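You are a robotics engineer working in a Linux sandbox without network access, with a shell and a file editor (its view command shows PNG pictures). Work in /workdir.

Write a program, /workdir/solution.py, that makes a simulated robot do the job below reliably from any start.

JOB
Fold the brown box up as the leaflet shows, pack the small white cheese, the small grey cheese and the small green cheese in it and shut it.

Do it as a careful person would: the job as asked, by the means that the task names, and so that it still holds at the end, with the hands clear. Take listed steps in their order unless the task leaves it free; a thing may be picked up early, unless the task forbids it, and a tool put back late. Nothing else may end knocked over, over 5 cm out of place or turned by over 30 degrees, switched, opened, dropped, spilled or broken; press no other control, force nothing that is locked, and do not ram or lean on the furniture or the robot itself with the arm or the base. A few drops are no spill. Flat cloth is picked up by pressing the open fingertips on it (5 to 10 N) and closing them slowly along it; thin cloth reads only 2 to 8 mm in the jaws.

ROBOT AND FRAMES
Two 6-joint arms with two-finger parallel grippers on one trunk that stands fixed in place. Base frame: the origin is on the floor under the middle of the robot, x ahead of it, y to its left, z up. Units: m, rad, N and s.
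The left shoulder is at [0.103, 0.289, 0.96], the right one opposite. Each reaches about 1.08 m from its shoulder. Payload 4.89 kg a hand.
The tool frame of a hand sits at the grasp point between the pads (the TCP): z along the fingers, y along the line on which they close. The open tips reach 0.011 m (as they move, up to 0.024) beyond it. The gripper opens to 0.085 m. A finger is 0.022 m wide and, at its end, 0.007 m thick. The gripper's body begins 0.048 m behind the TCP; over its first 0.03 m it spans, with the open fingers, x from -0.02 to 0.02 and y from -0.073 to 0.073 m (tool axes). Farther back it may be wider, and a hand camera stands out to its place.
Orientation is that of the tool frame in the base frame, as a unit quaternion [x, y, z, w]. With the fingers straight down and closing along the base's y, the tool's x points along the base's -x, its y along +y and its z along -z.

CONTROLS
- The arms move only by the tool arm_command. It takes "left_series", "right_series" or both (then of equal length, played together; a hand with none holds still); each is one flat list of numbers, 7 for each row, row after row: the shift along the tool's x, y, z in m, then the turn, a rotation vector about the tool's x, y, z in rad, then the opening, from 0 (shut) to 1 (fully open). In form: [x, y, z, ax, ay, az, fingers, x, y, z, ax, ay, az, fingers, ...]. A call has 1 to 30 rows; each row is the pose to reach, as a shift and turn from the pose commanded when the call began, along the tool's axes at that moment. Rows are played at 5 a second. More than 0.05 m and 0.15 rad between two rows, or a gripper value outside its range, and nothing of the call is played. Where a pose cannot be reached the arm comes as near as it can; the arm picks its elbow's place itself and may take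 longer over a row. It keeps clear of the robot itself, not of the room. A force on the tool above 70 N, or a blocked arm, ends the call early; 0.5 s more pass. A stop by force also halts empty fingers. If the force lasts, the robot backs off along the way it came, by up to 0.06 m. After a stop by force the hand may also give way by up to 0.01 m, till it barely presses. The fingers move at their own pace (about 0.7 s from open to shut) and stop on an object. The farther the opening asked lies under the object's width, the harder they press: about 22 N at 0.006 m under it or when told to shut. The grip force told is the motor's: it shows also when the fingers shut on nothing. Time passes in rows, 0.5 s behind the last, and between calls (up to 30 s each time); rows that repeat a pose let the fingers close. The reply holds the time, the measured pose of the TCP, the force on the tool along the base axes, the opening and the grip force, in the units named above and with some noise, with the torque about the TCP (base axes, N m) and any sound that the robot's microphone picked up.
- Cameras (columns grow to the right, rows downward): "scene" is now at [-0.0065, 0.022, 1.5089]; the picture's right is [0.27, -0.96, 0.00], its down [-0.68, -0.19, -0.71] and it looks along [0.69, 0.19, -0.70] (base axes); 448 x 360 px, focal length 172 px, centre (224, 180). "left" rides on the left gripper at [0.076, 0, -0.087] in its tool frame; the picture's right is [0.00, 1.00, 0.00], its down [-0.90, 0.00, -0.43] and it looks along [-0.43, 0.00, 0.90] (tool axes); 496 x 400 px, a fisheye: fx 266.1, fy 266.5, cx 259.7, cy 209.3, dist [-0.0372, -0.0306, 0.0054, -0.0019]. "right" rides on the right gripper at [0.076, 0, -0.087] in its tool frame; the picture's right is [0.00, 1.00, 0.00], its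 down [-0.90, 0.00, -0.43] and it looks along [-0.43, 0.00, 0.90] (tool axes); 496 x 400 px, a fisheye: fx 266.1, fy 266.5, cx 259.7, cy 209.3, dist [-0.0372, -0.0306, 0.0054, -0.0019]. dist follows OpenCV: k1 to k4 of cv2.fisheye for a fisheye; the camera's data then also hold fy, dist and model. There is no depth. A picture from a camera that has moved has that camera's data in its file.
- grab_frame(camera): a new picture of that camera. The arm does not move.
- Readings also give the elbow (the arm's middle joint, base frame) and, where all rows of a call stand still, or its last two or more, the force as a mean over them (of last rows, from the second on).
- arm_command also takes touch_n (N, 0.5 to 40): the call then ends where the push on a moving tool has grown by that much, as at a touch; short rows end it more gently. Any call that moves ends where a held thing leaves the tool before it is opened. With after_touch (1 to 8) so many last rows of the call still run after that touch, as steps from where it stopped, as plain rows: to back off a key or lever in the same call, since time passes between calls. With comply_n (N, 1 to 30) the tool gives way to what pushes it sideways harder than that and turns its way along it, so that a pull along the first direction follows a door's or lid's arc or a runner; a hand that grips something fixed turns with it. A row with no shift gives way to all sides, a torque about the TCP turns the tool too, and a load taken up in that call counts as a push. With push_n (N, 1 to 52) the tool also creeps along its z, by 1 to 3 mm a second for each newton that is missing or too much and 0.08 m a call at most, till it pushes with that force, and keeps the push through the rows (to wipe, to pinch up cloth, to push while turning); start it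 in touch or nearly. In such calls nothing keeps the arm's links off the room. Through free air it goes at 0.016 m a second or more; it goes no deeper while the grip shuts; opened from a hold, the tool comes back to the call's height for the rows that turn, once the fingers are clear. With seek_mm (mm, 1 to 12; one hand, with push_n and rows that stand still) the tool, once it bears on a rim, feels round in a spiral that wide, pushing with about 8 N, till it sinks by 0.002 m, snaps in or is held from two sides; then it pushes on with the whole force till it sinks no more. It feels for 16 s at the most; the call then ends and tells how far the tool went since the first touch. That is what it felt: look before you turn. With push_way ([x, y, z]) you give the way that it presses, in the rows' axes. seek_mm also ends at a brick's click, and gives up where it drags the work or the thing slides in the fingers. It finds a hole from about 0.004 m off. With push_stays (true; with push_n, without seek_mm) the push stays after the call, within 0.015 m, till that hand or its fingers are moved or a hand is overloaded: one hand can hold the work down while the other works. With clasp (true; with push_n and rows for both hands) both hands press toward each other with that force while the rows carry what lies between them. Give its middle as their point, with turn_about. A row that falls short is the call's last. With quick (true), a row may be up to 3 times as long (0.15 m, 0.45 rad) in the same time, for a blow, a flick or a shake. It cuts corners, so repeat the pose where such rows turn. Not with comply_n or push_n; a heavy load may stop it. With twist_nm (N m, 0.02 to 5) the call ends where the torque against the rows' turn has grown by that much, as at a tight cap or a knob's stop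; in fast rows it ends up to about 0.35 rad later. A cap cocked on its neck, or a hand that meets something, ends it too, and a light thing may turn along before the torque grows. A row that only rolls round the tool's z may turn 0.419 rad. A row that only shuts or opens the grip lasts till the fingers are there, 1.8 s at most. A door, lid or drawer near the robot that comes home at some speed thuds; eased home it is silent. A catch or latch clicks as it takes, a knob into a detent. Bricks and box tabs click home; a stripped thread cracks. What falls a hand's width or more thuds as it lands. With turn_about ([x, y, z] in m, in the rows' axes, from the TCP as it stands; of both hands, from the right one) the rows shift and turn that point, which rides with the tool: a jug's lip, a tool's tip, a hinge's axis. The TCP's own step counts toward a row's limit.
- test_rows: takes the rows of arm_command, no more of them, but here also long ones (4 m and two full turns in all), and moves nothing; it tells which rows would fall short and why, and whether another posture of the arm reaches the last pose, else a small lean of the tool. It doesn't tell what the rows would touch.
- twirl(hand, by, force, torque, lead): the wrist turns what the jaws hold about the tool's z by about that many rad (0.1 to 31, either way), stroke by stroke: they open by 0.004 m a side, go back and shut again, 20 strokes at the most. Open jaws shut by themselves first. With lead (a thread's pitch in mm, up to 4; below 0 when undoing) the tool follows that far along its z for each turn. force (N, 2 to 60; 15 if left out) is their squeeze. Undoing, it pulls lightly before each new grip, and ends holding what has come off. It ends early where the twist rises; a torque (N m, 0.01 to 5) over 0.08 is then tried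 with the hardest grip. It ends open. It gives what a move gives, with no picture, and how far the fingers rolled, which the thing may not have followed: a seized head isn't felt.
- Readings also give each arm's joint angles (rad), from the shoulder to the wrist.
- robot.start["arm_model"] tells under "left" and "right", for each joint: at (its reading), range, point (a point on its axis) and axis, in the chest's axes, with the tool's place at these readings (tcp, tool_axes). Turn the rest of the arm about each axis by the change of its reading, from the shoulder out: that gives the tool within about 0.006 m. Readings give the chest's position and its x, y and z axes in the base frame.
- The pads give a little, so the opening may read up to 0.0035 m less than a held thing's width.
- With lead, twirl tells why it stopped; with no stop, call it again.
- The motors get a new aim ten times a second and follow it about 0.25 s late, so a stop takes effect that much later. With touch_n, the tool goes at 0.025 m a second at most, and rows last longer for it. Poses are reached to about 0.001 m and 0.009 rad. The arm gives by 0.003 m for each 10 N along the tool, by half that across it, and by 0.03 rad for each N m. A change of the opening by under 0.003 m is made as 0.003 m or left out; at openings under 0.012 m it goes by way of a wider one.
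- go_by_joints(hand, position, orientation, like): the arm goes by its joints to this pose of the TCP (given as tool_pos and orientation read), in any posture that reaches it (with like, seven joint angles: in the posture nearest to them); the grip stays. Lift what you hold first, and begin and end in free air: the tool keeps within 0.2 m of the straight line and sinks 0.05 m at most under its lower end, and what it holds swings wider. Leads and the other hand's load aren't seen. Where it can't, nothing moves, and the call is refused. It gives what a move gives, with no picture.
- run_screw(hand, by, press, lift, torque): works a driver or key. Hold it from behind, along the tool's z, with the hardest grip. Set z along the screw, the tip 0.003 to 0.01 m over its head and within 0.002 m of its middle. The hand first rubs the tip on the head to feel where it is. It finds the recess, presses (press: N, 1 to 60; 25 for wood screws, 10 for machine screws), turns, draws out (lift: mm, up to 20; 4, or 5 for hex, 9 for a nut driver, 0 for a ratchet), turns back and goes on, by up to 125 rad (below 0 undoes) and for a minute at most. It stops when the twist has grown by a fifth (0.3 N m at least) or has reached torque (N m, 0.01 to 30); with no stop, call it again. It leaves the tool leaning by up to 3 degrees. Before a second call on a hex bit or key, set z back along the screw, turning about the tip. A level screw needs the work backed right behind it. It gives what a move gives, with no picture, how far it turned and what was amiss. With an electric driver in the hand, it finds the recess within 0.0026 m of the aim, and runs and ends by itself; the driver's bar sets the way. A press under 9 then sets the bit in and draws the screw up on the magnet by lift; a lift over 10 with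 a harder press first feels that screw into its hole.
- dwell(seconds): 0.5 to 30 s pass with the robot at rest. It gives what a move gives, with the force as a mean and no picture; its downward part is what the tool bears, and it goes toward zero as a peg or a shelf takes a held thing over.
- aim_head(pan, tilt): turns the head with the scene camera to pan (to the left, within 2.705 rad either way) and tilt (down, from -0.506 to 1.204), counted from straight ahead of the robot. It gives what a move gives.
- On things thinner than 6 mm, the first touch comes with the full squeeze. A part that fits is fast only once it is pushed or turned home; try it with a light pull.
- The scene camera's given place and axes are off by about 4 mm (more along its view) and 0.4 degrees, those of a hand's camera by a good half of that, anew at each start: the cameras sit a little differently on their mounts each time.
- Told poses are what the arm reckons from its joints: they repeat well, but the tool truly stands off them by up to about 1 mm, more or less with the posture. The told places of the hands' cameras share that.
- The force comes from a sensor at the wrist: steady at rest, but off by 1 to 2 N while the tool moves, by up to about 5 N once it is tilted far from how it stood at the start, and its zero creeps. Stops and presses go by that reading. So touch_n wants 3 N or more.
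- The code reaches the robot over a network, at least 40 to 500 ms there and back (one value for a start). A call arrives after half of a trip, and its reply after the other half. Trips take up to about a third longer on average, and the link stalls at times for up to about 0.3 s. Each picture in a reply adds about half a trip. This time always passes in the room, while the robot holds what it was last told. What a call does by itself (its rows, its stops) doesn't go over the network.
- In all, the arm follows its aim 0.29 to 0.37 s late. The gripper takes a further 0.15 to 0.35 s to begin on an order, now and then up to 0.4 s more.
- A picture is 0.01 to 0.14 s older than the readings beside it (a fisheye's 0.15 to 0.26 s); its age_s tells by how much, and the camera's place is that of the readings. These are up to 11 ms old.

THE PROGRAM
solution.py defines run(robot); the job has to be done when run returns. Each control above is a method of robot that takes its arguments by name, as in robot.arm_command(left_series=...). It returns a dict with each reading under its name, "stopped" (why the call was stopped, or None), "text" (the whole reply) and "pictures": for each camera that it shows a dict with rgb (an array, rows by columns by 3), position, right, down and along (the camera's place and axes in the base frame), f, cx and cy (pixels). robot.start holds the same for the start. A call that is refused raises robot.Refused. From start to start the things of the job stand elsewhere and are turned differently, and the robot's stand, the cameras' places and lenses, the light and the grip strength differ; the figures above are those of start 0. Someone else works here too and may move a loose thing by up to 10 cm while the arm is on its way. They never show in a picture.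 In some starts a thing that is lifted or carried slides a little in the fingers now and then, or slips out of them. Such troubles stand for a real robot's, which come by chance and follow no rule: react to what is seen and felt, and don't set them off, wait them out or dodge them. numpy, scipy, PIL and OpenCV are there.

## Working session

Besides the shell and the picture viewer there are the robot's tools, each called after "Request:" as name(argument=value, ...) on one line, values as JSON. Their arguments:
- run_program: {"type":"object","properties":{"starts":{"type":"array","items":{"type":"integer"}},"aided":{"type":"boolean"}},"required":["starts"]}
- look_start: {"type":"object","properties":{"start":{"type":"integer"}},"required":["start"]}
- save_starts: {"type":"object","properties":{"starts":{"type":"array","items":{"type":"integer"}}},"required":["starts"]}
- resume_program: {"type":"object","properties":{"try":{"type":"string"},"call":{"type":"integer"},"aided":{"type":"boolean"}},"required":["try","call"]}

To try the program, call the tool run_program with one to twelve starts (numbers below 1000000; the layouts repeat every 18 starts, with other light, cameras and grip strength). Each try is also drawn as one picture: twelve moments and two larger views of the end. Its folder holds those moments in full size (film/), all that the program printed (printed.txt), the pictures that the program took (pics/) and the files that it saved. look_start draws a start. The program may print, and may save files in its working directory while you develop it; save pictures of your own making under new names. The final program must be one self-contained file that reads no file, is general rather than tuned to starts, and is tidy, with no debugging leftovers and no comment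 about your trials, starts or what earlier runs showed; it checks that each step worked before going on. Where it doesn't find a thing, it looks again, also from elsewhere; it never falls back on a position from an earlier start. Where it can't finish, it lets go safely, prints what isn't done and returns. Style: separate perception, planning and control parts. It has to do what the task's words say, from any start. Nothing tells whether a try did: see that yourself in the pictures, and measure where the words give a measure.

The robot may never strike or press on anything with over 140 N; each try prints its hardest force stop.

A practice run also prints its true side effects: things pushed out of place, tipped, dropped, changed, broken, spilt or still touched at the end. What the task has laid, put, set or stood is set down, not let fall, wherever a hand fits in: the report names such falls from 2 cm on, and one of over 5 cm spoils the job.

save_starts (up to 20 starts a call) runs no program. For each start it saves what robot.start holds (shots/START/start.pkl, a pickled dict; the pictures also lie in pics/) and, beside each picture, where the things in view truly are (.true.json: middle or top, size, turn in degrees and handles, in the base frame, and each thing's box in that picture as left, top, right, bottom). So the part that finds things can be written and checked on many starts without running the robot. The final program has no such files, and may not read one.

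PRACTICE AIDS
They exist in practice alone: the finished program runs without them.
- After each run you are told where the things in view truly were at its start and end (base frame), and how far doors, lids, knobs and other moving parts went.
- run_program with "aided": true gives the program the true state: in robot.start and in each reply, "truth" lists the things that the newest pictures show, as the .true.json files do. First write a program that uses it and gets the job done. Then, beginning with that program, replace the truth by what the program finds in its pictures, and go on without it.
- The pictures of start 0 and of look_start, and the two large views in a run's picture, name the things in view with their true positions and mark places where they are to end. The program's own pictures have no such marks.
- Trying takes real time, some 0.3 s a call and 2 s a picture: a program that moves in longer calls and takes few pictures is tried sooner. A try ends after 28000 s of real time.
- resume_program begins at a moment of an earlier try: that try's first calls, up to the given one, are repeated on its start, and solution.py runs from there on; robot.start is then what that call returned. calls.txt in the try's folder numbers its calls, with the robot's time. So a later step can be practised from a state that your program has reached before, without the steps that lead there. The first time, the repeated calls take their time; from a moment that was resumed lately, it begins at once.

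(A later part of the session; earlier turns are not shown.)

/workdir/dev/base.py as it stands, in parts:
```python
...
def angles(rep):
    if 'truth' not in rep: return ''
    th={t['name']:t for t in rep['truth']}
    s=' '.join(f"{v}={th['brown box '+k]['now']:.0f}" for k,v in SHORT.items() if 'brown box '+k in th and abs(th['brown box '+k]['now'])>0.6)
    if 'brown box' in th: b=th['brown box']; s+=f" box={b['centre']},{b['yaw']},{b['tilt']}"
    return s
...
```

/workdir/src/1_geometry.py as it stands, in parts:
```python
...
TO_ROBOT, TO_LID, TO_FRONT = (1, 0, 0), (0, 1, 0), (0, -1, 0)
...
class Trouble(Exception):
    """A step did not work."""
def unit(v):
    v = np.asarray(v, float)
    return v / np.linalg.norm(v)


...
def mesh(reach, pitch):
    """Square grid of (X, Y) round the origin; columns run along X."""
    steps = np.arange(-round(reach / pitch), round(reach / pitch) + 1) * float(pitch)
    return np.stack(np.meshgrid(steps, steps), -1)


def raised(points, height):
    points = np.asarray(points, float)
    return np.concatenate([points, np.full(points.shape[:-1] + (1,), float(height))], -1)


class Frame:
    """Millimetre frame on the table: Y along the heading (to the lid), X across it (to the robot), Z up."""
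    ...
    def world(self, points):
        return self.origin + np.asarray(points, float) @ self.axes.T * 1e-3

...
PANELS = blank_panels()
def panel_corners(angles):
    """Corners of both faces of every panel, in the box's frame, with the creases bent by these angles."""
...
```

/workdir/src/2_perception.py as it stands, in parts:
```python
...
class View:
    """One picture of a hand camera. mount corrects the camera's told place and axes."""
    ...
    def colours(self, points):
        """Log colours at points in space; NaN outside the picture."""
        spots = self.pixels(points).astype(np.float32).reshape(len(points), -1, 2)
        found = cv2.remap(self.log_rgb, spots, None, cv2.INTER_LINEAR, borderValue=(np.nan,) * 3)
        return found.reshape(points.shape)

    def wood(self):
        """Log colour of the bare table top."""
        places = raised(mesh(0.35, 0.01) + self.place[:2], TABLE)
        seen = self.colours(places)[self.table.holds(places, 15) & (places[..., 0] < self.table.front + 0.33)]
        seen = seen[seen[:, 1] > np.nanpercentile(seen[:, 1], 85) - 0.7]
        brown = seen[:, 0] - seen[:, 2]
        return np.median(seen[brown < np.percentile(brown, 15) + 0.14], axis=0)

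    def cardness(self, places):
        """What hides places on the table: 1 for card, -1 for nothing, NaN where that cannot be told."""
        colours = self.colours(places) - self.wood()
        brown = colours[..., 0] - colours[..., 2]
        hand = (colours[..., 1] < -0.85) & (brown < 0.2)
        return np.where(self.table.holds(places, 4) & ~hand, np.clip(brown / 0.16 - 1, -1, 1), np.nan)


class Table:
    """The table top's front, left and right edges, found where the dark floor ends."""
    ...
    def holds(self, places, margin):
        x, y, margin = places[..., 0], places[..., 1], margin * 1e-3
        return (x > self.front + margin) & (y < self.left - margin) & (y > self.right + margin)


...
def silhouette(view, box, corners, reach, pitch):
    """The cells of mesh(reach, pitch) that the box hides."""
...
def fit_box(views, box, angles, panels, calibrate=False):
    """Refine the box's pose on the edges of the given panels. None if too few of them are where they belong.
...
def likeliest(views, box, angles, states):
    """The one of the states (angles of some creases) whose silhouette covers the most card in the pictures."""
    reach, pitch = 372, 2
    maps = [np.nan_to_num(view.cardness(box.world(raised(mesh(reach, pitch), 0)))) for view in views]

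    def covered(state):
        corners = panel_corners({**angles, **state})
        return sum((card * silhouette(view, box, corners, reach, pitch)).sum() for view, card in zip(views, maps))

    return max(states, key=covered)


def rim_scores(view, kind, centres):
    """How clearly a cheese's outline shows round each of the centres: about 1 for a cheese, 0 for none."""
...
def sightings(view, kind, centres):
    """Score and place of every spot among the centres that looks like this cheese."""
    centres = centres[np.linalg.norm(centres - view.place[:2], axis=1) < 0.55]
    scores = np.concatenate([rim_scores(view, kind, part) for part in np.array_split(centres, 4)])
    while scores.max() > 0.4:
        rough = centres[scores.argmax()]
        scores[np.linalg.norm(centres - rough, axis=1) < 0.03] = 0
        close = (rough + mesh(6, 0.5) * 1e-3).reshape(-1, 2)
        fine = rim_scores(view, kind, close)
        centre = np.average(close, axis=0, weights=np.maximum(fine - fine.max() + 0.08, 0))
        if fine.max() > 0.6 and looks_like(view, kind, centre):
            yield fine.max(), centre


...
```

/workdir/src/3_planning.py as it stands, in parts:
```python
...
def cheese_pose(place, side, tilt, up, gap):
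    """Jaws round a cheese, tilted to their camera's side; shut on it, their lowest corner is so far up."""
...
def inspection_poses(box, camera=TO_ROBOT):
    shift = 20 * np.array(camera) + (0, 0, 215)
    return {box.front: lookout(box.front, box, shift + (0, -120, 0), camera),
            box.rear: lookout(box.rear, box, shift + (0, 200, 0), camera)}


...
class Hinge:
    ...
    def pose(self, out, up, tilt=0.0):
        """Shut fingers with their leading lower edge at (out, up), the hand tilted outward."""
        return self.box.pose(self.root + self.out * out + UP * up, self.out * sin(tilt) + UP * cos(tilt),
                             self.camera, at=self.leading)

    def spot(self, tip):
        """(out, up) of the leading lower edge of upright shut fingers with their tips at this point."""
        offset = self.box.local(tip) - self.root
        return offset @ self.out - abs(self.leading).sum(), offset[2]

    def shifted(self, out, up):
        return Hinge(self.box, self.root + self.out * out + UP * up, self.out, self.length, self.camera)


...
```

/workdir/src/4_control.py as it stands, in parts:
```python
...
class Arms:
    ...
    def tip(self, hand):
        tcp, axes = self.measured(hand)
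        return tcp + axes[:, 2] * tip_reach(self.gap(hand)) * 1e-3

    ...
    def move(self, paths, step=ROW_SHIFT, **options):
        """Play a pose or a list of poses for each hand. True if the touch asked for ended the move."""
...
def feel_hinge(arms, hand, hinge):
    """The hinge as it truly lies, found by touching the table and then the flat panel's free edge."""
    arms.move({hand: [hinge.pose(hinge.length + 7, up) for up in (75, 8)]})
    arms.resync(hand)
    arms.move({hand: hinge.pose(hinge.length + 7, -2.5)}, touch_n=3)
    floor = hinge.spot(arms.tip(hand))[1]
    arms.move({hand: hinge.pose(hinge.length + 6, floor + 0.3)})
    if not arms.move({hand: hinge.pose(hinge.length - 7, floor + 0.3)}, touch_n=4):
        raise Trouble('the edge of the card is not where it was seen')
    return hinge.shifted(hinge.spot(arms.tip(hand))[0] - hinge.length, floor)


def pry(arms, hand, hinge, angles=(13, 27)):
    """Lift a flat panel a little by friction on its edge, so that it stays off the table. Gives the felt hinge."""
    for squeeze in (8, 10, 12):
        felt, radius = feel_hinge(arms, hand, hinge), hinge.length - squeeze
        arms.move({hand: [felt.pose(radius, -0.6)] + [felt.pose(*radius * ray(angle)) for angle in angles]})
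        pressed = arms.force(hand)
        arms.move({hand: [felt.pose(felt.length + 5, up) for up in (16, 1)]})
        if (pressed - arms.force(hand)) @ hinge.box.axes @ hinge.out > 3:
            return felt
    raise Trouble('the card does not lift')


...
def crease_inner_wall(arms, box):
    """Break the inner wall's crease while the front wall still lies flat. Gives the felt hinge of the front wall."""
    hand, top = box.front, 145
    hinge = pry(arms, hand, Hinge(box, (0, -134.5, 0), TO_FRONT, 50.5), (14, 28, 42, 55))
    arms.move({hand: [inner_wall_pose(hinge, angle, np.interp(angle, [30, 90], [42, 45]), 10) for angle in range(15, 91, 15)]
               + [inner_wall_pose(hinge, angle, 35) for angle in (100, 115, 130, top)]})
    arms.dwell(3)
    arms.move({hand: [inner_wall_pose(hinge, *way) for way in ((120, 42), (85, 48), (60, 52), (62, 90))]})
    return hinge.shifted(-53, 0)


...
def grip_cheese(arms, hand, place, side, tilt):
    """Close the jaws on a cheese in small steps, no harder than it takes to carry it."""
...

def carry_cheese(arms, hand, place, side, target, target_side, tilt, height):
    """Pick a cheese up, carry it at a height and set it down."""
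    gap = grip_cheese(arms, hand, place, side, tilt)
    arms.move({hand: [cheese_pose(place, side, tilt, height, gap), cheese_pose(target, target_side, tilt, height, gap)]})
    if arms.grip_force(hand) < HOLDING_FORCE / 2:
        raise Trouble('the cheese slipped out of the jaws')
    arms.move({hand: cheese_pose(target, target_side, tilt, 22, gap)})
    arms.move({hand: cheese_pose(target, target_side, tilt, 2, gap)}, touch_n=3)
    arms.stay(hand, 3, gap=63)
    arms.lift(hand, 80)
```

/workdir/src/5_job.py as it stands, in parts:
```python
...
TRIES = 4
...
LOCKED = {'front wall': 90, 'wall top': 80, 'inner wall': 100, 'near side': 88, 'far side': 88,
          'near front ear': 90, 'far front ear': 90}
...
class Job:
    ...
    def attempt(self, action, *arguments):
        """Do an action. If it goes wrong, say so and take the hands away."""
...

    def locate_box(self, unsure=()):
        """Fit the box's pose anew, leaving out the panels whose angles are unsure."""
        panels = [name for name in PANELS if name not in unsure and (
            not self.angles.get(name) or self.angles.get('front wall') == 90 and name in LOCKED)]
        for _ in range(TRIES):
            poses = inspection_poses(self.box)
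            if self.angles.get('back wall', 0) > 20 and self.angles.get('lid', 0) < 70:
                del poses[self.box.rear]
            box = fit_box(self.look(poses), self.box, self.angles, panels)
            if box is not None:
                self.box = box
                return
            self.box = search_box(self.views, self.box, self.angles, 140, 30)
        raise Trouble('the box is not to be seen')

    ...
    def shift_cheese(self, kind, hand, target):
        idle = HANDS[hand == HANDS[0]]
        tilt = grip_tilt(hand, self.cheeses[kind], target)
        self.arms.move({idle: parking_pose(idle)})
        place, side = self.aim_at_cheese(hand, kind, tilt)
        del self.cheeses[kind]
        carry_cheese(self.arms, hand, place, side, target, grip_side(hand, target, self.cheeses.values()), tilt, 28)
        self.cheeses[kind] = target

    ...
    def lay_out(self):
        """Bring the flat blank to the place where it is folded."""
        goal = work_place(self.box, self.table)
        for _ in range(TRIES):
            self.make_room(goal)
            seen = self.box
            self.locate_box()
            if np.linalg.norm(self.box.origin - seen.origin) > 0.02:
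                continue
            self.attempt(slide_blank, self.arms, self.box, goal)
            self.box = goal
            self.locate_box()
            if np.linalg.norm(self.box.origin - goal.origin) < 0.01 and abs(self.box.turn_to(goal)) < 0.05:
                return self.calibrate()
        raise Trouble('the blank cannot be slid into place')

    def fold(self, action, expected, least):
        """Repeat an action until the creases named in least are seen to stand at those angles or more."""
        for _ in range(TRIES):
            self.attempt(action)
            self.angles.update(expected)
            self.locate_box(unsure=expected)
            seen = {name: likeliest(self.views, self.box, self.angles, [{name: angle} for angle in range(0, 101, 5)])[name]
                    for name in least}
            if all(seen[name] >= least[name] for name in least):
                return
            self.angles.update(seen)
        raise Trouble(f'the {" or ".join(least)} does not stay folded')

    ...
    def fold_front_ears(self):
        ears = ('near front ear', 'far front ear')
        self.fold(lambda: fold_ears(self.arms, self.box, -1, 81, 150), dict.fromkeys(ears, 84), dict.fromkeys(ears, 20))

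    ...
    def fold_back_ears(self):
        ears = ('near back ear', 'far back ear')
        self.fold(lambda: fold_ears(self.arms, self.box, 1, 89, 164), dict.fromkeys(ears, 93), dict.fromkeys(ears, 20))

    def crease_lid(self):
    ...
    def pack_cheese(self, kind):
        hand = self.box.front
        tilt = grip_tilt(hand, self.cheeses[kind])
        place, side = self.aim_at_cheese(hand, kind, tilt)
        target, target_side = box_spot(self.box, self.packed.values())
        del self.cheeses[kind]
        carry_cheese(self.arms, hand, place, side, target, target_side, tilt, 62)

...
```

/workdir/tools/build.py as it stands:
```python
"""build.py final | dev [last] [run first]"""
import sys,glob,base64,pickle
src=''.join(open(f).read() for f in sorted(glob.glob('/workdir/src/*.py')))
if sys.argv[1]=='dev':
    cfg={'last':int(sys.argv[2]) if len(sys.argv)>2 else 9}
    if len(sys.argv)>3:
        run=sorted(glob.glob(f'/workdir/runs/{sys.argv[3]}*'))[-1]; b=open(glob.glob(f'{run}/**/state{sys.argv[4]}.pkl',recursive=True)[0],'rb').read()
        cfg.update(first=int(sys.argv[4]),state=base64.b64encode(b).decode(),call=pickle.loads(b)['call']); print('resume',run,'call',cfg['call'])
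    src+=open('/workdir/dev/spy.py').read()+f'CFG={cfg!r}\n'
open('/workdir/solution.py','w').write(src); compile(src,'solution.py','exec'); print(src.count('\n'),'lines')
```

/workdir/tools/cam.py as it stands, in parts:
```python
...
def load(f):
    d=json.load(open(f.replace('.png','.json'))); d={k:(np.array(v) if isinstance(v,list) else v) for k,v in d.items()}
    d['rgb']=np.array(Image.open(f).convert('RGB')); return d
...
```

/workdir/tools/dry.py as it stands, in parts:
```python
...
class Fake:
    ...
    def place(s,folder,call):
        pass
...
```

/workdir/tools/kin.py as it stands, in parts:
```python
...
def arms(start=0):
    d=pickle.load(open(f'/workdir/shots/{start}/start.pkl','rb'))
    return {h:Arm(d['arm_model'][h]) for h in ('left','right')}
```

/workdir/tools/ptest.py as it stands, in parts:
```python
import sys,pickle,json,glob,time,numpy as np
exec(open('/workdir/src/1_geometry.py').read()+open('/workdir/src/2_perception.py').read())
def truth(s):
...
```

```bash
cd /workdir && awk '/^== 0/,/^== 2/' runs/037_start8/log.txt | cut -c1-170 | grep -vE 'slide_blank' | head -90; awk '/^== 8/,/^== 9/' runs/037_start8/log.txt | sed 's/| Rs=.*B(/| B(/' | cut -c1-150 | tail -22
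```

```text
== 0 find the box and the cheeses (after call 0, real 0)
#1 1.7 find_things:1047 |L(90.3 -299.7 240.1) F(0 0 -0) g85/0.0 |R(90.4 99.8 240.2) F(1 0 0) g85/0.1 |  B(-99.0 137.8) -166.7
#4 4.6 find_things:1051 |L(-49.6 -270.4 239.6) F(0 0 -0) g85/0.0 |R(-49.4 70.0 240.0) F(2 0 1) g85/0.0 |  B(-99.0 137.8) -166.7
  CHEESE white (0.876 0.205) true [0.877, 0.202, 0.749] err (-0.6 2.7)
  CHEESE green (0.993 0.116) true [0.991, 0.115, 0.749] err (2.5 1.3)
  CHEESE grey (1.000 0.026) true [0.998, 0.025, 0.749] err (2.2 1.4)
== 1 lay the blank out (after call 6, real 17)
#7 11.3 shift_cheese:1119 |L(173.2 723.5 239.2) F(-0 -1 0) g85/0.1 |  B(2.4 2.9) -1.0
#8 14.5 aim_at_cheese:1106 |R(-129.3 424.6 101.8) F(2 2 0) g85/0.0 |  B(2.6 3.1) -1.0
  CHEESE white (0.876 0.203) true [0.877, 0.202, 0.749] err (-0.6 0.5)
#10 16.7 grip_cheese:982 |R(-130.5 423.4 33.5) F(2 2 1) g76/0.1 |  B(2.6 3.1) -1.0
#11 18.2 grip_cheese:983 touch_n=4 |R(-130.7 423.6 15.0) F(1 2 1) g76/0.1 |  B(2.6 3.1) -1.0
#12 20.0 grip_cheese:986 |R(-133.3 424.7 10.5) F(2 2 0) g57/0.0 |  B(2.6 3.1) -1.0
#13 21.4 grip_cheese:986 |R(-133.6 424.8 10.0) F(2 2 1) g54/0.0 |  B(2.6 3.1) -1.0
#14 22.8 grip_cheese:986 |R(-133.8 424.9 9.6) F(1 2 1) g52/2.0 |  B(2.6 3.1) -1.0
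#15 27.0 carry_cheese:995 |R(-2.1 -268.9 33.7) F(2 1 1) g52/1.6 |  B(2.4 2.9) -1.0
#16 28.0 carry_cheese:998 |R(-2.1 -268.8 28.1) F(3 1 1) g52/1.5 |  B(2.4 2.9) -1.0
#17 29.9 carry_cheese:999 touch_n=3 |R(-2.4 -268.8 8.9) F(3 1 2) g52/2.2 |  B(2.4 2.9) -1.0
#18 31.7 carry_cheese:1000 |R(-1.1 -268.4 11.1) F(3 1 2) g64/0.1 |  B(2.4 2.9) -1.0
#19 32.9 carry_cheese:1001 |R(-1.1 -268.3 90.9) F(3 0 2) g64/0.0 |  B(2.4 2.9) -1.0
#20 35.7 shift_cheese:1119 |R(375.9 -91.2 238.9) F(0 -0 0) g85/0.1 |  B(2.1 2.5) -1.0
#21 40.1 aim_at_cheese:1106 |L(-207.7 223.4 103.6) F(-0 -0 1) g85/0.1 |  B(2.6 3.1) -1.0
  CHEESE grey (1.000 0.027) true [0.998, 0.025, 0.749] err (2.1 2.4)
#23 41.6 grip_cheese:982 |L(-209.5 223.6 35.6) F(-0 -0 1) g76/0.0 |  B(2.6 3.1) -1.0
#24 43.2 grip_cheese:983 touch_n=4 |L(-209.7 223.5 16.6) F(-0 -1 1) g76/0.2 |  B(2.6 3.1) -1.0
#25 45.2 grip_cheese:986 |L(-211.8 221.9 12.0) F(-0 -1 1) g57/0.0 |  B(2.6 3.1) -1.0
#26 46.6 grip_cheese:986 |L(-212.0 221.8 11.5) F(-0 -1 0) g54/0.0 |  B(2.6 3.1) -1.0
#27 48.0 grip_cheese:986 |L(-212.3 221.6 11.1) F(-0 -1 1) g52/1.3 |  B(2.6 3.1) -1.0
#28 49.8 grip_cheese:986 |L(-212.3 221.6 11.2) F(-0 -0 1) g51/16.0 |  B(2.6 3.1) -1.0
#29 51.9 carry_cheese:995 |L(-127.7 399.2 34.8) F(-1 -1 0) g51/15.2 |  B(2.4 2.9) -0.7
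#30 52.9 carry_cheese:998 |L(-128.3 400.2 28.9) F(-0 -1 -0) g51/15.9 |  B(2.4 2.9) -0.7
#31 54.8 carry_cheese:999 touch_n=3 |L(-128.7 399.9 11.3) F(-0 -1 1) g51/15.2 |  B(2.4 2.9) -0.7
#32 56.6 carry_cheese:1000 |L(-127.6 400.6 13.6) F(0 -1 1) g63/0.0 |  B(2.4 2.9) -0.7
#33 57.8 carry_cheese:1001 |L(-127.4 400.5 92.8) F(-0 -0 -0) g63/0.2 |  B(2.4 2.9) -0.7
#34 60.8 shift_cheese:1119 |L(171.7 722.6 241.7) F(0 -0 -0) g85/0.1 |  B(2.1 2.5) -1.0
#35 65.4 aim_at_cheese:1106 |R(-123.8 401.2 99.6) F(1 2 0) g85/0.0 |  B(2.6 3.1) -1.0
  CHEESE grey (0.877 0.180) true [0.876, 0.18, 0.749] err (0.5 0.2)
#37 67.5 grip_cheese:982 |R(-126.1 401.3 30.8) F(2 2 1) g76/0.1 |  B(2.6 3.1) -1.0
#38 69.1 grip_cheese:983 touch_n=4 |R(-125.9 401.2 12.3) F(1 2 0) g76/0.1 |  B(2.6 3.1) -1.0
#39 70.9 grip_cheese:986 |R(-128.2 402.1 7.4) F(1 1 1) g57/0.1 |  B(2.6 3.1) -1.0
#40 72.3 grip_cheese:986 |R(-128.4 402.2 6.9) F(1 2 1) g54/0.1 |  B(2.6 3.1) -1.0
#41 74.4 grip_cheese:986 |R(-128.6 402.3 6.6) F(1 1 2) g52/22.2 |  B(2.6 3.1) -1.0
#42 75.3 carry_cheese:995 |R(-128.8 402.1 24.7) F(2 1 -0) g53/6.5 |  B(2.6 3.1) -1.0
    >> stopped in row 1 (right hand): the held thing left the tool; the commanded pose is now the measured one
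#43 80.4 carry_cheese:995 |R(100.3 -272.7 33.6) F(2 0 0) g52/6.2 |  B(2.4 2.9) -1.0
#44 82.2 carry_cheese:998 |R(101.6 -273.6 28.1) F(2 0 1) g52/6.6 |  B(2.4 2.9) -1.0
#45 83.8 carry_cheese:999 touch_n=3 |R(101.5 -273.5 8.6) F(3 0 1) g52/6.2 |  B(2.4 2.9) -1.0
#46 85.6 carry_cheese:1000 |R(102.5 -273.0 10.2) F(3 0 1) g63/0.0 |  B(2.4 2.9) -1.0
#47 87.6 carry_cheese:1001 |R(101.5 -273.2 89.5) F(2 -0 1) g63/0.0 |  B(2.4 2.9) -1.0
#48 90.0 shift_cheese:1119 |R(375.1 -91.4 238.7) F(1 -1 0) g85/0.0 |  B(2.1 2.5) -1.0
#49 94.0 aim_at_cheese:1106 |L(-220.6 310.7 100.9) F(-0 -0 -0) g85/0.1 |  B(2.6 2.8) -1.0
  CHEESE green (0.994 0.116) true [0.991, 0.115, 0.749] err (2.7 1.4)
#51 96.1 grip_cheese:982 |L(-222.0 310.2 32.7) F(-0 -1 1) g76/0.1 |  B(2.6 2.8) -1.0
#52 97.7 grip_cheese:983 touch_n=4 |L(-221.9 309.8 13.9) F(-0 -1 1) g76/0.1 |  B(2.6 2.8) -1.0
#53 99.4 grip_cheese:986 |L(-223.5 308.9 8.8) F(-0 -1 1) g57/0.0 |  B(2.6 2.8) -1.0
#54 100.8 grip_cheese:986 |L(-223.7 308.7 8.2) F(-0 -0 1) g54/0.0 |  B(2.6 2.8) -1.0
#55 102.8 grip_cheese:986 |L(-223.8 308.7 7.9) F(-0 -1 1) g52/2.1 |  B(2.6 2.8) -1.0
#56 105.3 carry_cheese:995 |L(-125.9 398.4 32.7) F(-0 -1 -0) g52/1.8 |  B(2.4 2.9) -0.7
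#57 107.1 carry_cheese:998 |L(-125.1 399.5 26.6) F(-0 -1 -0) g52/2.6 |  B(2.4 2.9) -0.7
#58 108.7 carry_cheese:999 touch_n=3 |L(-125.4 399.3 7.7) F(-0 -1 2) g52/2.1 |  B(2.4 2.9) -0.7
#59 110.5 carry_cheese:1000 |L(-124.8 400.0 9.2) F(1 -1 0) g63/0.0 |  B(2.4 2.9) -0.7
#60 111.7 carry_cheese:1001 |L(-124.4 399.9 88.9) F(-0 -1 -0) g63/0.0 |  B(2.4 2.9) -0.7
#61 114.7 shift_cheese:1119 |L(172.8 722.6 239.5) F(-0 -0 -0) g85/0.1 |  B(2.1 2.5) -1.0
#62 120.2 aim_at_cheese:1106 |R(-124.3 400.8 98.7) F(2 1 -0) g85/0.1 |  B(2.6 3.1) -1.0
  CHEESE green (0.875 0.180) true [0.874, 0.179, 0.749] err (0.8 0.5)
#64 122.3 grip_cheese:982 |R(-123.7 400.8 30.0) F(2 1 1) g76/0.0 |  B(2.6 3.1) -1.0
#65 123.8 grip_cheese:983 touch_n=4 |R(-123.7 400.8 10.8) F(1 2 1) g76/0.1 |  B(2.6 3.1) -1.0
#66 125.7 grip_cheese:986 |R(-125.9 401.7 6.3) F(2 2 0) g57/0.2 |  B(2.6 3.1) -1.0
#67 127.0 grip_cheese:986 |R(-126.2 401.8 5.8) F(1 2 1) g54/0.1 |  B(2.6 3.1) -1.0
#68 128.4 grip_cheese:986 |R(-126.3 401.9 5.7) F(1 1 1) g53/5.1 |  B(2.6 3.1) -1.0
#69 131.4 carry_cheese:995 |R(47.7 50.3 31.7) F(2 1 0) g51/0.0 |  B(2.4 2.9) -1.0
    >> stopped in row 11 (right hand): the held thing left the tool; the commanded pose is now the measured one
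#70 133.8 carry_cheese:995 |R(202.4 -259.3 33.9) F(3 0 1) g51/0.1 |  B(2.4 2.9) -1.0
!! shift_cheese: the cheese slipped out of the jaws
#71 135.2 withdraw:760 |R(235.5 -243.6 133.9) F(2 0 1) g51/0.1 |  B(2.1 2.5) -1.0
#72 138.2 find_cheeses:1073 |L(80.1 473.0 239.5) F(0 0 -0) g85/0.0 |R(176.4 85.0 240.2) F(1 -0 0) g85/0.1 |  B(2.4 2.9) -0.7
  CHEESE green (0.815 -0.105) true [0.812, -0.103, 0.752] err (3.1 -1.8)
#75 141.0 shift_cheese:1119 |L(172.3 723.1 240.0) F(-0 -1 0) g85/0.0 |  B(2.4 2.9) -0.7
#76 143.6 aim_at_cheese:1106 |R(3.3 139.9 99.3) F(1 0 1) g85/0.1 |  B(2.4 2.9) -0.7
  CHEESE green (0.815 -0.103) true [0.812, -0.103, 0.752] err (2.5 0.1)
#78 145.3 grip_cheese:982 |R(3.1 142.4 30.1) F(0 0 0) g76/0.0 |  B(2.4 2.9) -0.7
#79 146.9 grip_cheese:983 touch_n=4 |R(3.4 142.4 11.9) F(1 -0 0) g76/0.0 |  B(2.4 2.9) -0.7
#80 148.7 grip_cheese:986 |R(2.3 142.6 6.8) F(1 -0 0) g57/0.1 |  B(2.4 2.9) -0.7
#81 150.1 grip_cheese:986 |R(2.2 142.6 6.2) F(1 -0 0) g54/0.0 |  B(2.4 2.9) -0.7
#82 152.1 grip_cheese:986 |R(2.2 142.6 6.3) F(1 -0 1) g53/8.1 |  B(2.4 2.9) -0.7
#83 155.1 carry_cheese:995 |R(204.1 -259.4 31.3) F(1 0 0) g53/8.9 |  B(2.4 2.9) -1.0
#84 156.1 carry_cheese:998 |R(203.5 -258.6 24.5) F(1 -1 1) g53/8.6 |  B(2.4 2.9) -1.0
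#85 157.8 carry_cheese:999 touch_n=3 |R(203.4 -258.7 4.8) F(2 -0 -0) g53/8.9 |  B(2.4 2.9) -1.0
#86 159.6 carry_cheese:1000 |R(203.9 -258.5 7.0) F(1 -0 -0) g63/0.0 |  B(2.4 2.9) -1.0
#87 160.8 carry_cheese:1001 |R(204.7 -258.9 86.4) F(1 -1 0) g63/0.0 |  B(2.4 2.9) -1.0
#297 592.5 carry_cheese:1001 |R(35.4 -11.1 91.5) F(1 -0 0) g63/0.0 | B(1.1 0.0) 1.0
#298 594.7 locate_box:1084 |R(20.3 -119.3 214.5) F(1 0 -0) g85/0.0 | B(1.3 -0.1) 1.0
  FIT False before B(1.3 -0.1) 1.0 after B(1.7 -0.5) 0.8 
  CHEESE grey (0.707 0.040) true [0.707, 0.039, 0.752] err (-0.2 0.6)
#300 598.7 aim_at_cheese:1106 |R(27.8 -588.6 98.8) F(1 0 1) g85/0.1 | B(1.5 -0.2) 0.8
  CHEESE green (0.713 -0.540) true [0.714, -0.539, 0.749] err (-0.9 -0.6)
#302 600.4 grip_cheese:982 |R(29.4 -588.1 29.3) F(0 -1 0) g76/0.1 | B(1.5 -0.2) 0.8
#303 601.9 grip_cheese:983 touch_n=4 |R(29.6 -588.2 11.1) F(1 -0 0) g76/0.1 | B(1.5 -0.2) 0.8
#304 603.7 grip_cheese:986 |R(28.5 -588.4 6.0) F(1 0 0) g57/0.0 | B(1.5 -0.2) 0.8
#305 605.1 grip_cheese:986 |R(28.4 -588.4 5.4) F(1 0 0) g54/0.1 | B(1.5 -0.2) 0.8
#306 607.2 grip_cheese:986 |R(28.7 -588.3 7.0) F(1 0 0) g60/0.1 | B(1.5 -0.2) 0.8
    >> stopped in row 3 (right hand): the held thing left the tool; the commanded pose is now the measured one
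#307 608.2 grip_cheese:986 |R(28.2 -589.1 5.3) F(2 -0 0) g52/3.5 | B(1.5 -0.2) 0.8
#308 612.4 carry_cheese:995 |R(-0.1 43.5 63.8) F(-0 0 -1) g52/3.5 | B(1.6 -0.3) 0.8
#309 613.4 carry_cheese:998 |R(-0.3 43.3 24.1) F(-0 1 -1) g52/3.8 | B(1.6 -0.3) 0.8
#310 615.2 carry_cheese:999 touch_n=3 |R(-0.6 43.5 7.5) F(-0 1 -1) g53/4.3 | B(1.6 -0.3) 0.8
#311 617.0 carry_cheese:1000 |R(-0.7 43.0 9.9) F(-0 1 -0) g63/0.1 | B(1.6 -0.3) 0.8
#312 618.1 carry_cheese:1001 |R(-0.3 42.9 89.7) F(-1 1 -1) g63/0.1 | B(1.6 -0.3) 0.8
#313 622.4 locate_box:1084 |R(19.3 -119.8 216.5) F(0 -0 -0) g85/0.1 | B(1.7 -0.5) 0.8
  FIT False before B(1.7 -0.5) 0.8 after B(2.4 -0.3) 0.7 
  CHEESE green (0.743 0.094) true [0.741, 0.093, 0.752] err (2.2 1.0)
== 9 shut the box (after call 314, real 1198)
```

```bash
cd /workdir && awk '/^== 8/,/^== 9/' runs/037_start8/log.txt | sed 's/| Rs=.*B(/| B(/' | cut -c1-150 | head -32; cat runs/037_start6/log.txt | cut -c1-150 | tail -32 | head -14; python3 - <<'E'
import json
for t in json.load(open('/workdir/shots/8/pics/000_left.true.json')) if False else []: pass
import glob
f=sorted(glob.glob('/workdir/shots/8/**/*.true.json',recursive=True)); print(f)
d=json.load(open(f[-1]))
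for t in (d if isinstance(d,list) else d.get('things',d)):
    if 'cheese' in t['name']: print(t)
E
```

```text
== 8 pack the cheeses (after call 265, real 1023)
#266 535.4 aim_at_cheese:1106 |R(-172.0 -549.9 100.1) F(1 -0 0) g85/0.0 | B(2.0 -0.2) 0.8
  CHEESE white (0.913 -0.500) true [0.917, -0.5, 0.749] err (-4.0 -0.1)
#268 537.5 grip_cheese:982 |R(-169.7 -549.9 31.7) F(1 -0 1) g76/0.2 | B(2.0 -0.2) 0.8
#269 539.1 grip_cheese:983 touch_n=4 |R(-169.7 -549.9 12.3) F(1 -1 0) g76/0.1 | B(2.0 -0.2) 0.8
#270 541.1 grip_cheese:986 |R(-170.8 -550.1 7.3) F(1 -0 1) g57/0.1 | B(2.0 -0.2) 0.8
#271 542.5 grip_cheese:986 |R(-170.9 -550.0 6.7) F(1 -0 1) g54/0.0 | B(2.0 -0.2) 0.8
#272 543.9 grip_cheese:986 |R(-171.0 -550.0 6.3) F(1 -0 1) g52/2.7 | B(2.0 -0.2) 0.8
#273 548.5 carry_cheese:995 |R(-39.8 -11.3 65.7) F(1 -0 -0) g52/3.2 | B(2.1 -0.3) 0.8
#274 550.4 carry_cheese:998 |R(-40.0 -9.9 25.2) F(1 -0 -0) g52/3.2 | B(2.1 -0.3) 0.8
#275 552.2 carry_cheese:999 touch_n=3 |R(-39.6 -9.6 9.1) F(2 -0 1) g52/3.4 | B(2.1 -0.3) 0.8
#276 554.0 carry_cheese:1000 |R(-39.1 -9.6 11.2) F(1 0 0) g63/0.0 | B(2.1 -0.3) 0.8
#277 555.2 carry_cheese:1001 |R(-39.1 -10.6 90.5) F(1 0 -0) g63/0.2 | B(2.1 -0.3) 0.8
#278 557.4 locate_box:1084 |R(19.7 -119.8 215.5) F(0 -0 -1) g85/0.0 | B(2.1 -0.3) 0.8
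  FIT False before B(2.1 -0.3) 0.8 after B(1.9 -0.2) 0.7 
  CHEESE white (0.782 0.040) true [0.783, 0.04, 0.752] err (-0.7 -0.5)
#280 561.4 aim_at_cheese:1106 |R(-72.4 -578.9 100.2) F(1 0 0) g85/0.0 | B(1.8 -0.0) 0.7
  CHEESE grey (0.833 -0.612) true [0.835, -0.613, 0.749] err (-2.2 1.4)
!! pack_cheese: the grey cheese has moved
#282 563.1 withdraw:760 |L(4.1 348.9 186.6) F(-1 1 0) g0/34.0 | B(1.8 -0.0) 0.7
#283 564.5 withdraw:760 |R(-55.8 -576.2 208.4) F(0 -0 0) g85/0.2 | B(1.8 -0.0) 0.7
#284 568.1 locate_box:1084 |R(17.9 -120.3 215.0) F(0 0 -0) g85/0.1 | B(2.0 -0.3) 0.7
  FIT False before B(2.0 -0.3) 0.7 after B(1.3 -0.1) 1.0 
  CHEESE grey None true [0.835, -0.613, 0.749] err -
#286 572.5 aim_at_cheese:1106 |R(-92.0 -661.6 99.5) F(1 -0 0) g85/0.0 | B(1.1 0.2) 1.0
  CHEESE grey (0.833 -0.612) true [0.835, -0.613, 0.749] err (-2.2 1.1)
#288 574.6 grip_cheese:982 |R(-91.8 -661.4 30.8) F(0 -1 1) g76/0.0 | B(1.1 0.2) 1.0
#289 576.2 grip_cheese:983 touch_n=4 |R(-91.9 -661.4 12.0) F(1 -1 0) g76/0.0 | B(1.1 0.2) 1.0
#290 578.0 grip_cheese:986 |R(-93.0 -661.7 6.9) F(1 -1 0) g57/0.1 | B(1.1 0.2) 1.0
#291 579.4 grip_cheese:986 |R(-93.1 -661.7 6.3) F(1 -0 0) g54/0.1 | B(1.1 0.2) 1.0
#292 580.8 grip_cheese:986 |R(-93.2 -661.8 6.0) F(1 -1 0) g52/3.5 | B(1.1 0.2) 1.0
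#293 585.9 carry_cheese:995 |R(33.9 -11.0 63.9) F(1 -0 -1) g52/3.7 | B(1.1 0.0) 1.0
                                          ~~~~~~~~~^^^^^^^^^^^^^^^^^^^^^
  File "solution.py", line 394, in sightings
    if fine.max() > 0.6 and looks_like(view, kind, centre):
                            ~~~~~~~~~~^^^^^^^^^^^^^^^^^^^^
  File "solution.py", line 372, in looks_like
    patch = view.colours(raised(centre + mesh(0.014, 0.002), TABLE + CHEESE_TOP * 1e-3)).reshape(-1, 3) - view.wood()
                                                                                                          ~~~~~~~~~^^
  File "solution.py", line 210, in wood
    return np.median(seen[brown < np.percentile(brown, 15) + 0.14], axis=0)
                                  ~~~~~~~~~~~~~^^^^^^^^^^^
    return _quantile_unchecked(
        a, q, axis, out, overwrite_input, method, keepdims, weights)
['/workdir/shots/8/pics/000_left.true.json', '/workdir/shots/8/pics/000_right.true.json', '/workdir/shots/8/pics/000_scene.true.json']
{'name': 'small white cheese', 'centre': [0.877, 0.202, 0.749], 'size': [0.054, 0.054, 0.018], 'yaw': -86.0, 'tilt': 0, 'foot_top_z': [0.74, 0.758], 'box': [188, 174, 196, 181]}
{'name': 'small grey cheese', 'centre': [0.998, 0.025, 0.749], 'size': [0.054, 0.054, 0.018], 'yaw': 175.0, 'tilt': 0, 'foot_top_z': [0.74, 0.758], 'box': [215, 163, 222, 169]}
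{'name': 'small green cheese', 'centre': [0.991, 0.115, 0.749], 'size': [0.054, 0.054, 0.018], 'yaw': -33.0, 'tilt': 0, 'foot_top_z': [0.74, 0.758], 'box': [202, 164, 210, 170]}
```

```bash
cd /workdir && python3 - <<'E'
import pickle,sys
sys.path.insert(0,'/workdir')
d=pickle.load(open('runs/037_start8/shots.pkl','rb'))
last={}
for s in d['shots']:
    for k,t in s['truth'].items():
        if 'cheese' in k and last.get(k)!=t['centre']:
            print(s['n'],s['where'],k,t['centre'],t['yaw']); last[k]=t['centre']
print({k for s in d['shots'] for k in s['truth']})
E
tail -5 runs/037_start8/calls.txt | cut -c1-200; cat runs/037_start8/printed.txt
```

```text
2 find_things small white cheese [0.877, 0.202, 0.749] -86.0
2 find_things small grey cheese [0.998, 0.025, 0.749] 175.0
2 find_things small green cheese [0.991, 0.115, 0.749] -33.0
22 aim_at_cheese small white cheese [0.917, -0.5, 0.749] -128.0
36 aim_at_cheese small grey cheese [0.876, 0.18, 0.749] -178.0
50 aim_at_cheese small grey cheese [0.816, -0.53, 0.749] 137.0
63 aim_at_cheese small green cheese [0.874, 0.179, 0.749] -32.0
73 find_cheeses small grey cheese [0.835, -0.613, 0.749] 136.0
73 find_cheeses small green cheese [0.812, -0.103, 0.752] -48.0
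89 locate_box small green cheese [0.714, -0.539, 0.749] -81.0
279 locate_box small white cheese [0.783, 0.04, 0.752] -122.0
299 locate_box small grey cheese [0.707, 0.039, 0.752] 150.0
314 locate_box small green cheese [0.741, 0.093, 0.752] 20.0
333 locate_box small white cheese [0.782, 0.04, 0.752] -123.0
333 locate_box small grey cheese [0.706, 0.04, 0.752] 150.0
333 locate_box small green cheese [0.741, 0.095, 0.752] 19.0
{'brown box left side', 'brown box', 'small white cheese', 'brown box right lid wing', 'brown box left front ear', 'brown box lid', 'brown box inside', 'box leaflet', 'brown box left back ear', 'brown box right back ear', 'fig jam jar', 'small green cheese', 'brown box lid flap', 'brown box right front ear', 'brown box wall top', 'brown box back wall', 'brown box right side', 'brown box front wall', 'brown box left lid wing', 'small grey cheese', 'brown box inner wall'}
330 651.8 s arm_command
331 653.0 s arm_command
332 657.0 s arm_command
333 657.2 s grab_frame
334 657.5 s grab_frame
shift_cheese: the cheese slipped out of the jaws
pack_cheese: the grey cheese has moved
done Ls=89 Lfe=90 Rbe=90 Lbe=90 fw=90 wt=82 iw=97 bw=87 lid=93 flap=87 Lw=90
```

```bash
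cd /workdir && cat > tools/lib.py <<'E'
import glob,pickle,sys
src=''.join(open(f).read() for f in sorted(glob.glob('/workdir/src/*.py')))
exec(compile(src,'src','exec'))
SHORT={'right side':'Rs','left side':'Ls','right front ear':'Rfe','left front ear':'Lfe','right back ear':'Rbe','left back ear':'Lbe','front wall':'fw','wall top':'wt','inner wall':'iw','back wall':'bw','lid':'lid','lid flap':'flap','right lid wing':'Rw','left lid wing':'Lw'}
def angs(t): return ' '.join(f"{v}={t['brown box '+k]['now']:.0f}" for k,v in SHORT.items() if 'brown box '+k in t and abs(t['brown box '+k]['now'])>1.5)
def load(run):
    d=pickle.load(open(glob.glob(f'/workdir/runs/{run}/shots.pkl')[0],'rb'))
    table=Table.__new__(Table); table.__dict__.update(d['table']); groups=[]
    for s in d['shots']:
        s['view']=View(s['hand'],s['picture'],d['mounts'][s['hand']],table)
        if groups and groups[-1][-1]['n']==s['n']-1: groups[-1].append(s)
        else: groups.append([s])
    return groups
E
cat > /tmp/t.py <<'E'
exec(open('/workdir/tools/lib.py').read())
for run in ('037_start0','037_start8','037_start13'):
    prev={}
    for g in load(run):
        s=g[0]
        if s['where']!='locate_box': continue
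        new=[k for k in s['angles'] if k not in prev]; prev=s['angles']
        new=[k for k in new if 'ear' in k and 'near side'!=k and 'wing' not in k or k in('flap','back wall')]
        if not new: continue
        box=Frame(*s['box']); views=[x['view'] for x in g]; A=s['angles']
        panels=[n for n in PANELS if n not in new and (not A.get(n) or A.get('front wall')==90 and n in LOCKED)]
        box=fit_box(views,box,A,panels)
        maps=[np.nan_to_num(v.cardness(box.world(raised(mesh(372,2),0)))) for v in views]
        for name in new:
            sc=np.array([sum((c*silhouette(v,box,panel_corners({**A,name:a}),372,2)).sum() for v,c in zip(views,maps)) for a in range(0,101,10)])
            print(run[4:],name,np.round(sc-sc.max()).astype(int))
E
python3 /tmp/t.py
```

```text
start0 near front ear [-269 -166  -83  -44  -26   -9   -9   -6   -2    0    0]
start0 far front ear [-826 -766 -668 -535 -405 -265 -163  -60    0  -31  -82]
start0 near back ear [-41  -3  -1   0   0   0   0   0   0   0   0]
start0 far back ear [-436 -309 -218 -138  -95  -74  -64  -45  -27  -13    0]
start0 flap [ -794  -502  -288  -115     0   -13  -171  -413  -696 -1114 -1593]
start0 back wall [ -2724  -1808  -1152   -351      0   -761  -1734  -3434  -4918  -6897
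 -13148]
start8 near front ear [-284 -157  -74  -35  -23  -15   -6   -4   -2   -1    0]
start8 far front ear [-794 -728 -624 -502 -371 -240 -143  -62    0  -33  -90]
start8 near back ear [-46  -2  -1   0   0   0   0   0   0   0   0]
start8 far back ear [-807 -637 -492 -358 -260 -193 -123  -90  -55  -30    0]
start8 flap [ -339  -255  -221  -154   -57     0  -127  -342  -562  -842 -1157]
start8 back wall [ -1307   -844   -476      0   -156   -944  -2064  -4051  -6413  -8484
 -10483]
start13 near front ear [-273 -177  -82  -45  -23   -9  -10   -6   -3   -1    0]
start13 far front ear [-841 -805 -720 -587 -425 -273 -158  -59    0  -33  -84]
start13 near back ear [-18  -1  -1   0   0   0   0   0   0   0   0]
start13 far back ear [-668 -524 -381 -264 -172 -115  -73  -50  -27   -7    0]
start13 flap [ -939  -594  -353  -164     0   -54  -208  -442  -769 -1257 -1750]
start13 back wall [ -3021  -1999  -1262   -408      0   -410   -747  -2586  -3190  -4507
 -11135]
```

```bash
cd /workdir && python3 - <<'E'
import re
def sub(f,a,b):
    s=open(f).read(); assert s.count(a)==1,(f,a,s.count(a)); open(f,'w').write(s.replace(a,b))
P='src/2_perception.py'; C='src/4_control.py'; J='src/5_job.py'; L='src/3_planning.py'
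sub(P,'''        seen = self.colours(places)[self.table.holds(places, 15) & (places[..., 0] < self.table.front + 0.33)]
        seen = seen[seen[:, 1] > np.nanpercentile(seen[:, 1], 85) - 0.7]
''','''        seen, x = self.colours(places), places[..., 0]
        shown = self.table.holds(places, 15) & np.isfinite(seen[..., 1])
        seen = seen[shown & (x <= max(self.table.front + 0.33, np.percentile(x[shown], 30)))]
        seen = seen[seen[:, 1] > np.percentile(seen[:, 1], 85) - 0.7]
''')
sub(P,'''    """The one of the states (angles of some creases) whose silhouette covers the most card in the pictures."""
''','''    """The first of the states (angles of some creases) whose silhouette covers about the most card."""
''')
sub(P,'''    return max(states, key=covered)
''','''    scores = np.array([covered(state) for state in states])
    return states[np.argmax(scores > scores.max() - 15)]
''')
sub(P,'''    centres = centres[np.linalg.norm(centres - view.place[:2], axis=1) < 0.55]
    scores = np.concatenate([rim_scores(view, kind, part) for part in np.array_split(centres, 4)])
    while scores.max() > 0.4:
''','''    centres = centres[np.linalg.norm(centres - view.place[:2], axis=1) < 0.55]
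    scores = np.zeros(len(centres))
    for first in range(0, len(centres), 10000):
        scores[first:first + 10000] = rim_scores(view, kind, centres[first:first + 10000])
    while (scores > 0.4).any():
''')
sub(C,'''    arms.move({hand: hinge.pose(hinge.length + 6, floor + 0.3)})
    if not arms.move({hand: hinge.pose(hinge.length - 7, floor + 0.3)}, touch_n=4):
        raise Trouble('the edge of the card is not where it was seen')
    return hinge.shifted(hinge.spot(arms.tip(hand))[0] - hinge.length, floor)
''','''    arms.move({hand: hinge.pose(hinge.length + 5, floor + 1)})
    if not arms.move({hand: hinge.pose(hinge.length - 7, floor + 0.8)}, touch_n=5):
        raise Trouble('the edge of the card is not where it was seen')
    return hinge.shifted(hinge.spot(arms.tip(hand))[0] - hinge.length, floor)
''')
sub(C,'''def pry(arms, hand, hinge, angles=(13, 27)):
    """Lift a flat panel a little by friction on its edge, so that it stays off the table. Gives the felt hinge."""
    for squeeze in (8, 10, 12):
        felt, radius = feel_hinge(arms, hand, hinge), hinge.length - squeeze
''','''def pry(arms, hand, hinge, angles=(13, 27), squeeze=8):
    """Lift a flat panel a little by friction on its edge, so that it stays off the table. Gives the felt hinge."""
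    for harder in (0, 2, 4):
        felt, radius = feel_hinge(arms, hand, hinge), hinge.length - squeeze - harder
''')
sub(C,"TO_FRONT, 50.5), (14, 28, 42, 55))","TO_FRONT, 50.5), (14, 28, 42, 55), 9.5)")
sub(C,'''def carry_cheese(arms, hand, place, side, target, target_side, tilt, height):
    """Pick a cheese up, carry it at a height and set it down."""
    gap = grip_cheese(arms, hand, place, side, tilt)
    arms.move({hand: [cheese_pose(place, side, tilt, height, gap), cheese_pose(target, target_side, tilt, height, gap)]})
''','''def carry_cheese(arms, hand, place, side, target, target_side, tilt, over_wall):
    """Pick a cheese up, carry it low, lift it over the box's wall if there is one, and set it down."""
    gap = grip_cheese(arms, hand, place, side, tilt)
    way = [(place, side, 28), (target, target_side, 28)]
    if over_wall:
        outside = target + unit(place - target) * min(0.2, np.linalg.norm(place - target))
        way[1:] = (outside, target_side, 28), (outside, target_side, 62), (target, target_side, 62)
    arms.move({hand: [cheese_pose(spot, camera, tilt, up, gap) for spot, camera, up in way]})
''')
sub(J,"self.cheeses.values()), tilt, 28)","self.cheeses.values()), tilt, False)")
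sub(J,"target_side, tilt, 62)","target_side, tilt, True)")
sub(J,'''    def locate_box(self, unsure=()):''','''    def locate_box(self, unsure=(), camera=TO_ROBOT):''')
sub(J,'''        for _ in range(TRIES):
            poses = inspection_poses(self.box)
''','''        for swing in (30, 60, 180, 180):
            poses = inspection_poses(self.box, camera)
''')
sub(J,"self.angles, 140, 30)","self.angles, 160, swing)")
sub(J,'''            self.attempt(slide_blank, self.arms, self.box, goal)
            self.box = goal
''','''            if self.attempt(slide_blank, self.arms, self.box, goal):
                self.box = goal
''')
sub(J,'''    def fold(self, action, expected, least):
        """Repeat an action until the creases named in least are seen to stand at those angles or more."""
''','''    def crease_angle(self, name):
        states = sorted(range(0, 101, 5), key=lambda angle: abs(angle - self.angles[name]))
        return likeliest(self.views, self.box, self.angles, [{name: angle} for angle in states])[name]

    def fold(self, action, expected, least, camera=TO_ROBOT):
        """Repeat an action until the creases named in least are seen to stand at those angles or more."""
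''')
sub(J,'''            self.locate_box(unsure=expected)
            seen = {name: likeliest(self.views, self.box, self.angles, [{name: angle} for angle in range(0, 101, 5)])[name]
                    for name in least}
''','''            self.locate_box(expected, camera)
            seen = {name: self.crease_angle(name) for name in least}
''')
sub(J,"dict.fromkeys(ears, 84), dict.fromkeys(ears, 20))","dict.fromkeys(ears, 84), dict.fromkeys(ears, 55))")
sub(J,"dict.fromkeys(ears, 93), dict.fromkeys(ears, 20))","dict.fromkeys(ears, 93),\n                  dict.fromkeys(ears, 55), TO_FRONT)")
E
python3 tools/dry.py 0,6,8 0 2>&1 | tail -12; python3 tools/build.py dev
```

```text
shift_cheese: the fingers met something beside the cheese
shift_cheese: the fingers met something beside the cheese
shift_cheese: the fingers met something beside the cheese
shift_cheese: the fingers met something beside the cheese
shift_cheese: the fingers met something beside the cheese
shift_cheese: the fingers met something beside the cheese
shift_cheese: the fingers met something beside the cheese
shift_cheese: the fingers met something beside the cheese
shift_cheese: the fingers met something beside the cheese
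shift_cheese: the fingers met something beside the cheese
shift_cheese: the fingers met something beside the cheese
lay_out: the cheeses cannot be moved out of the way
1347 lines
```

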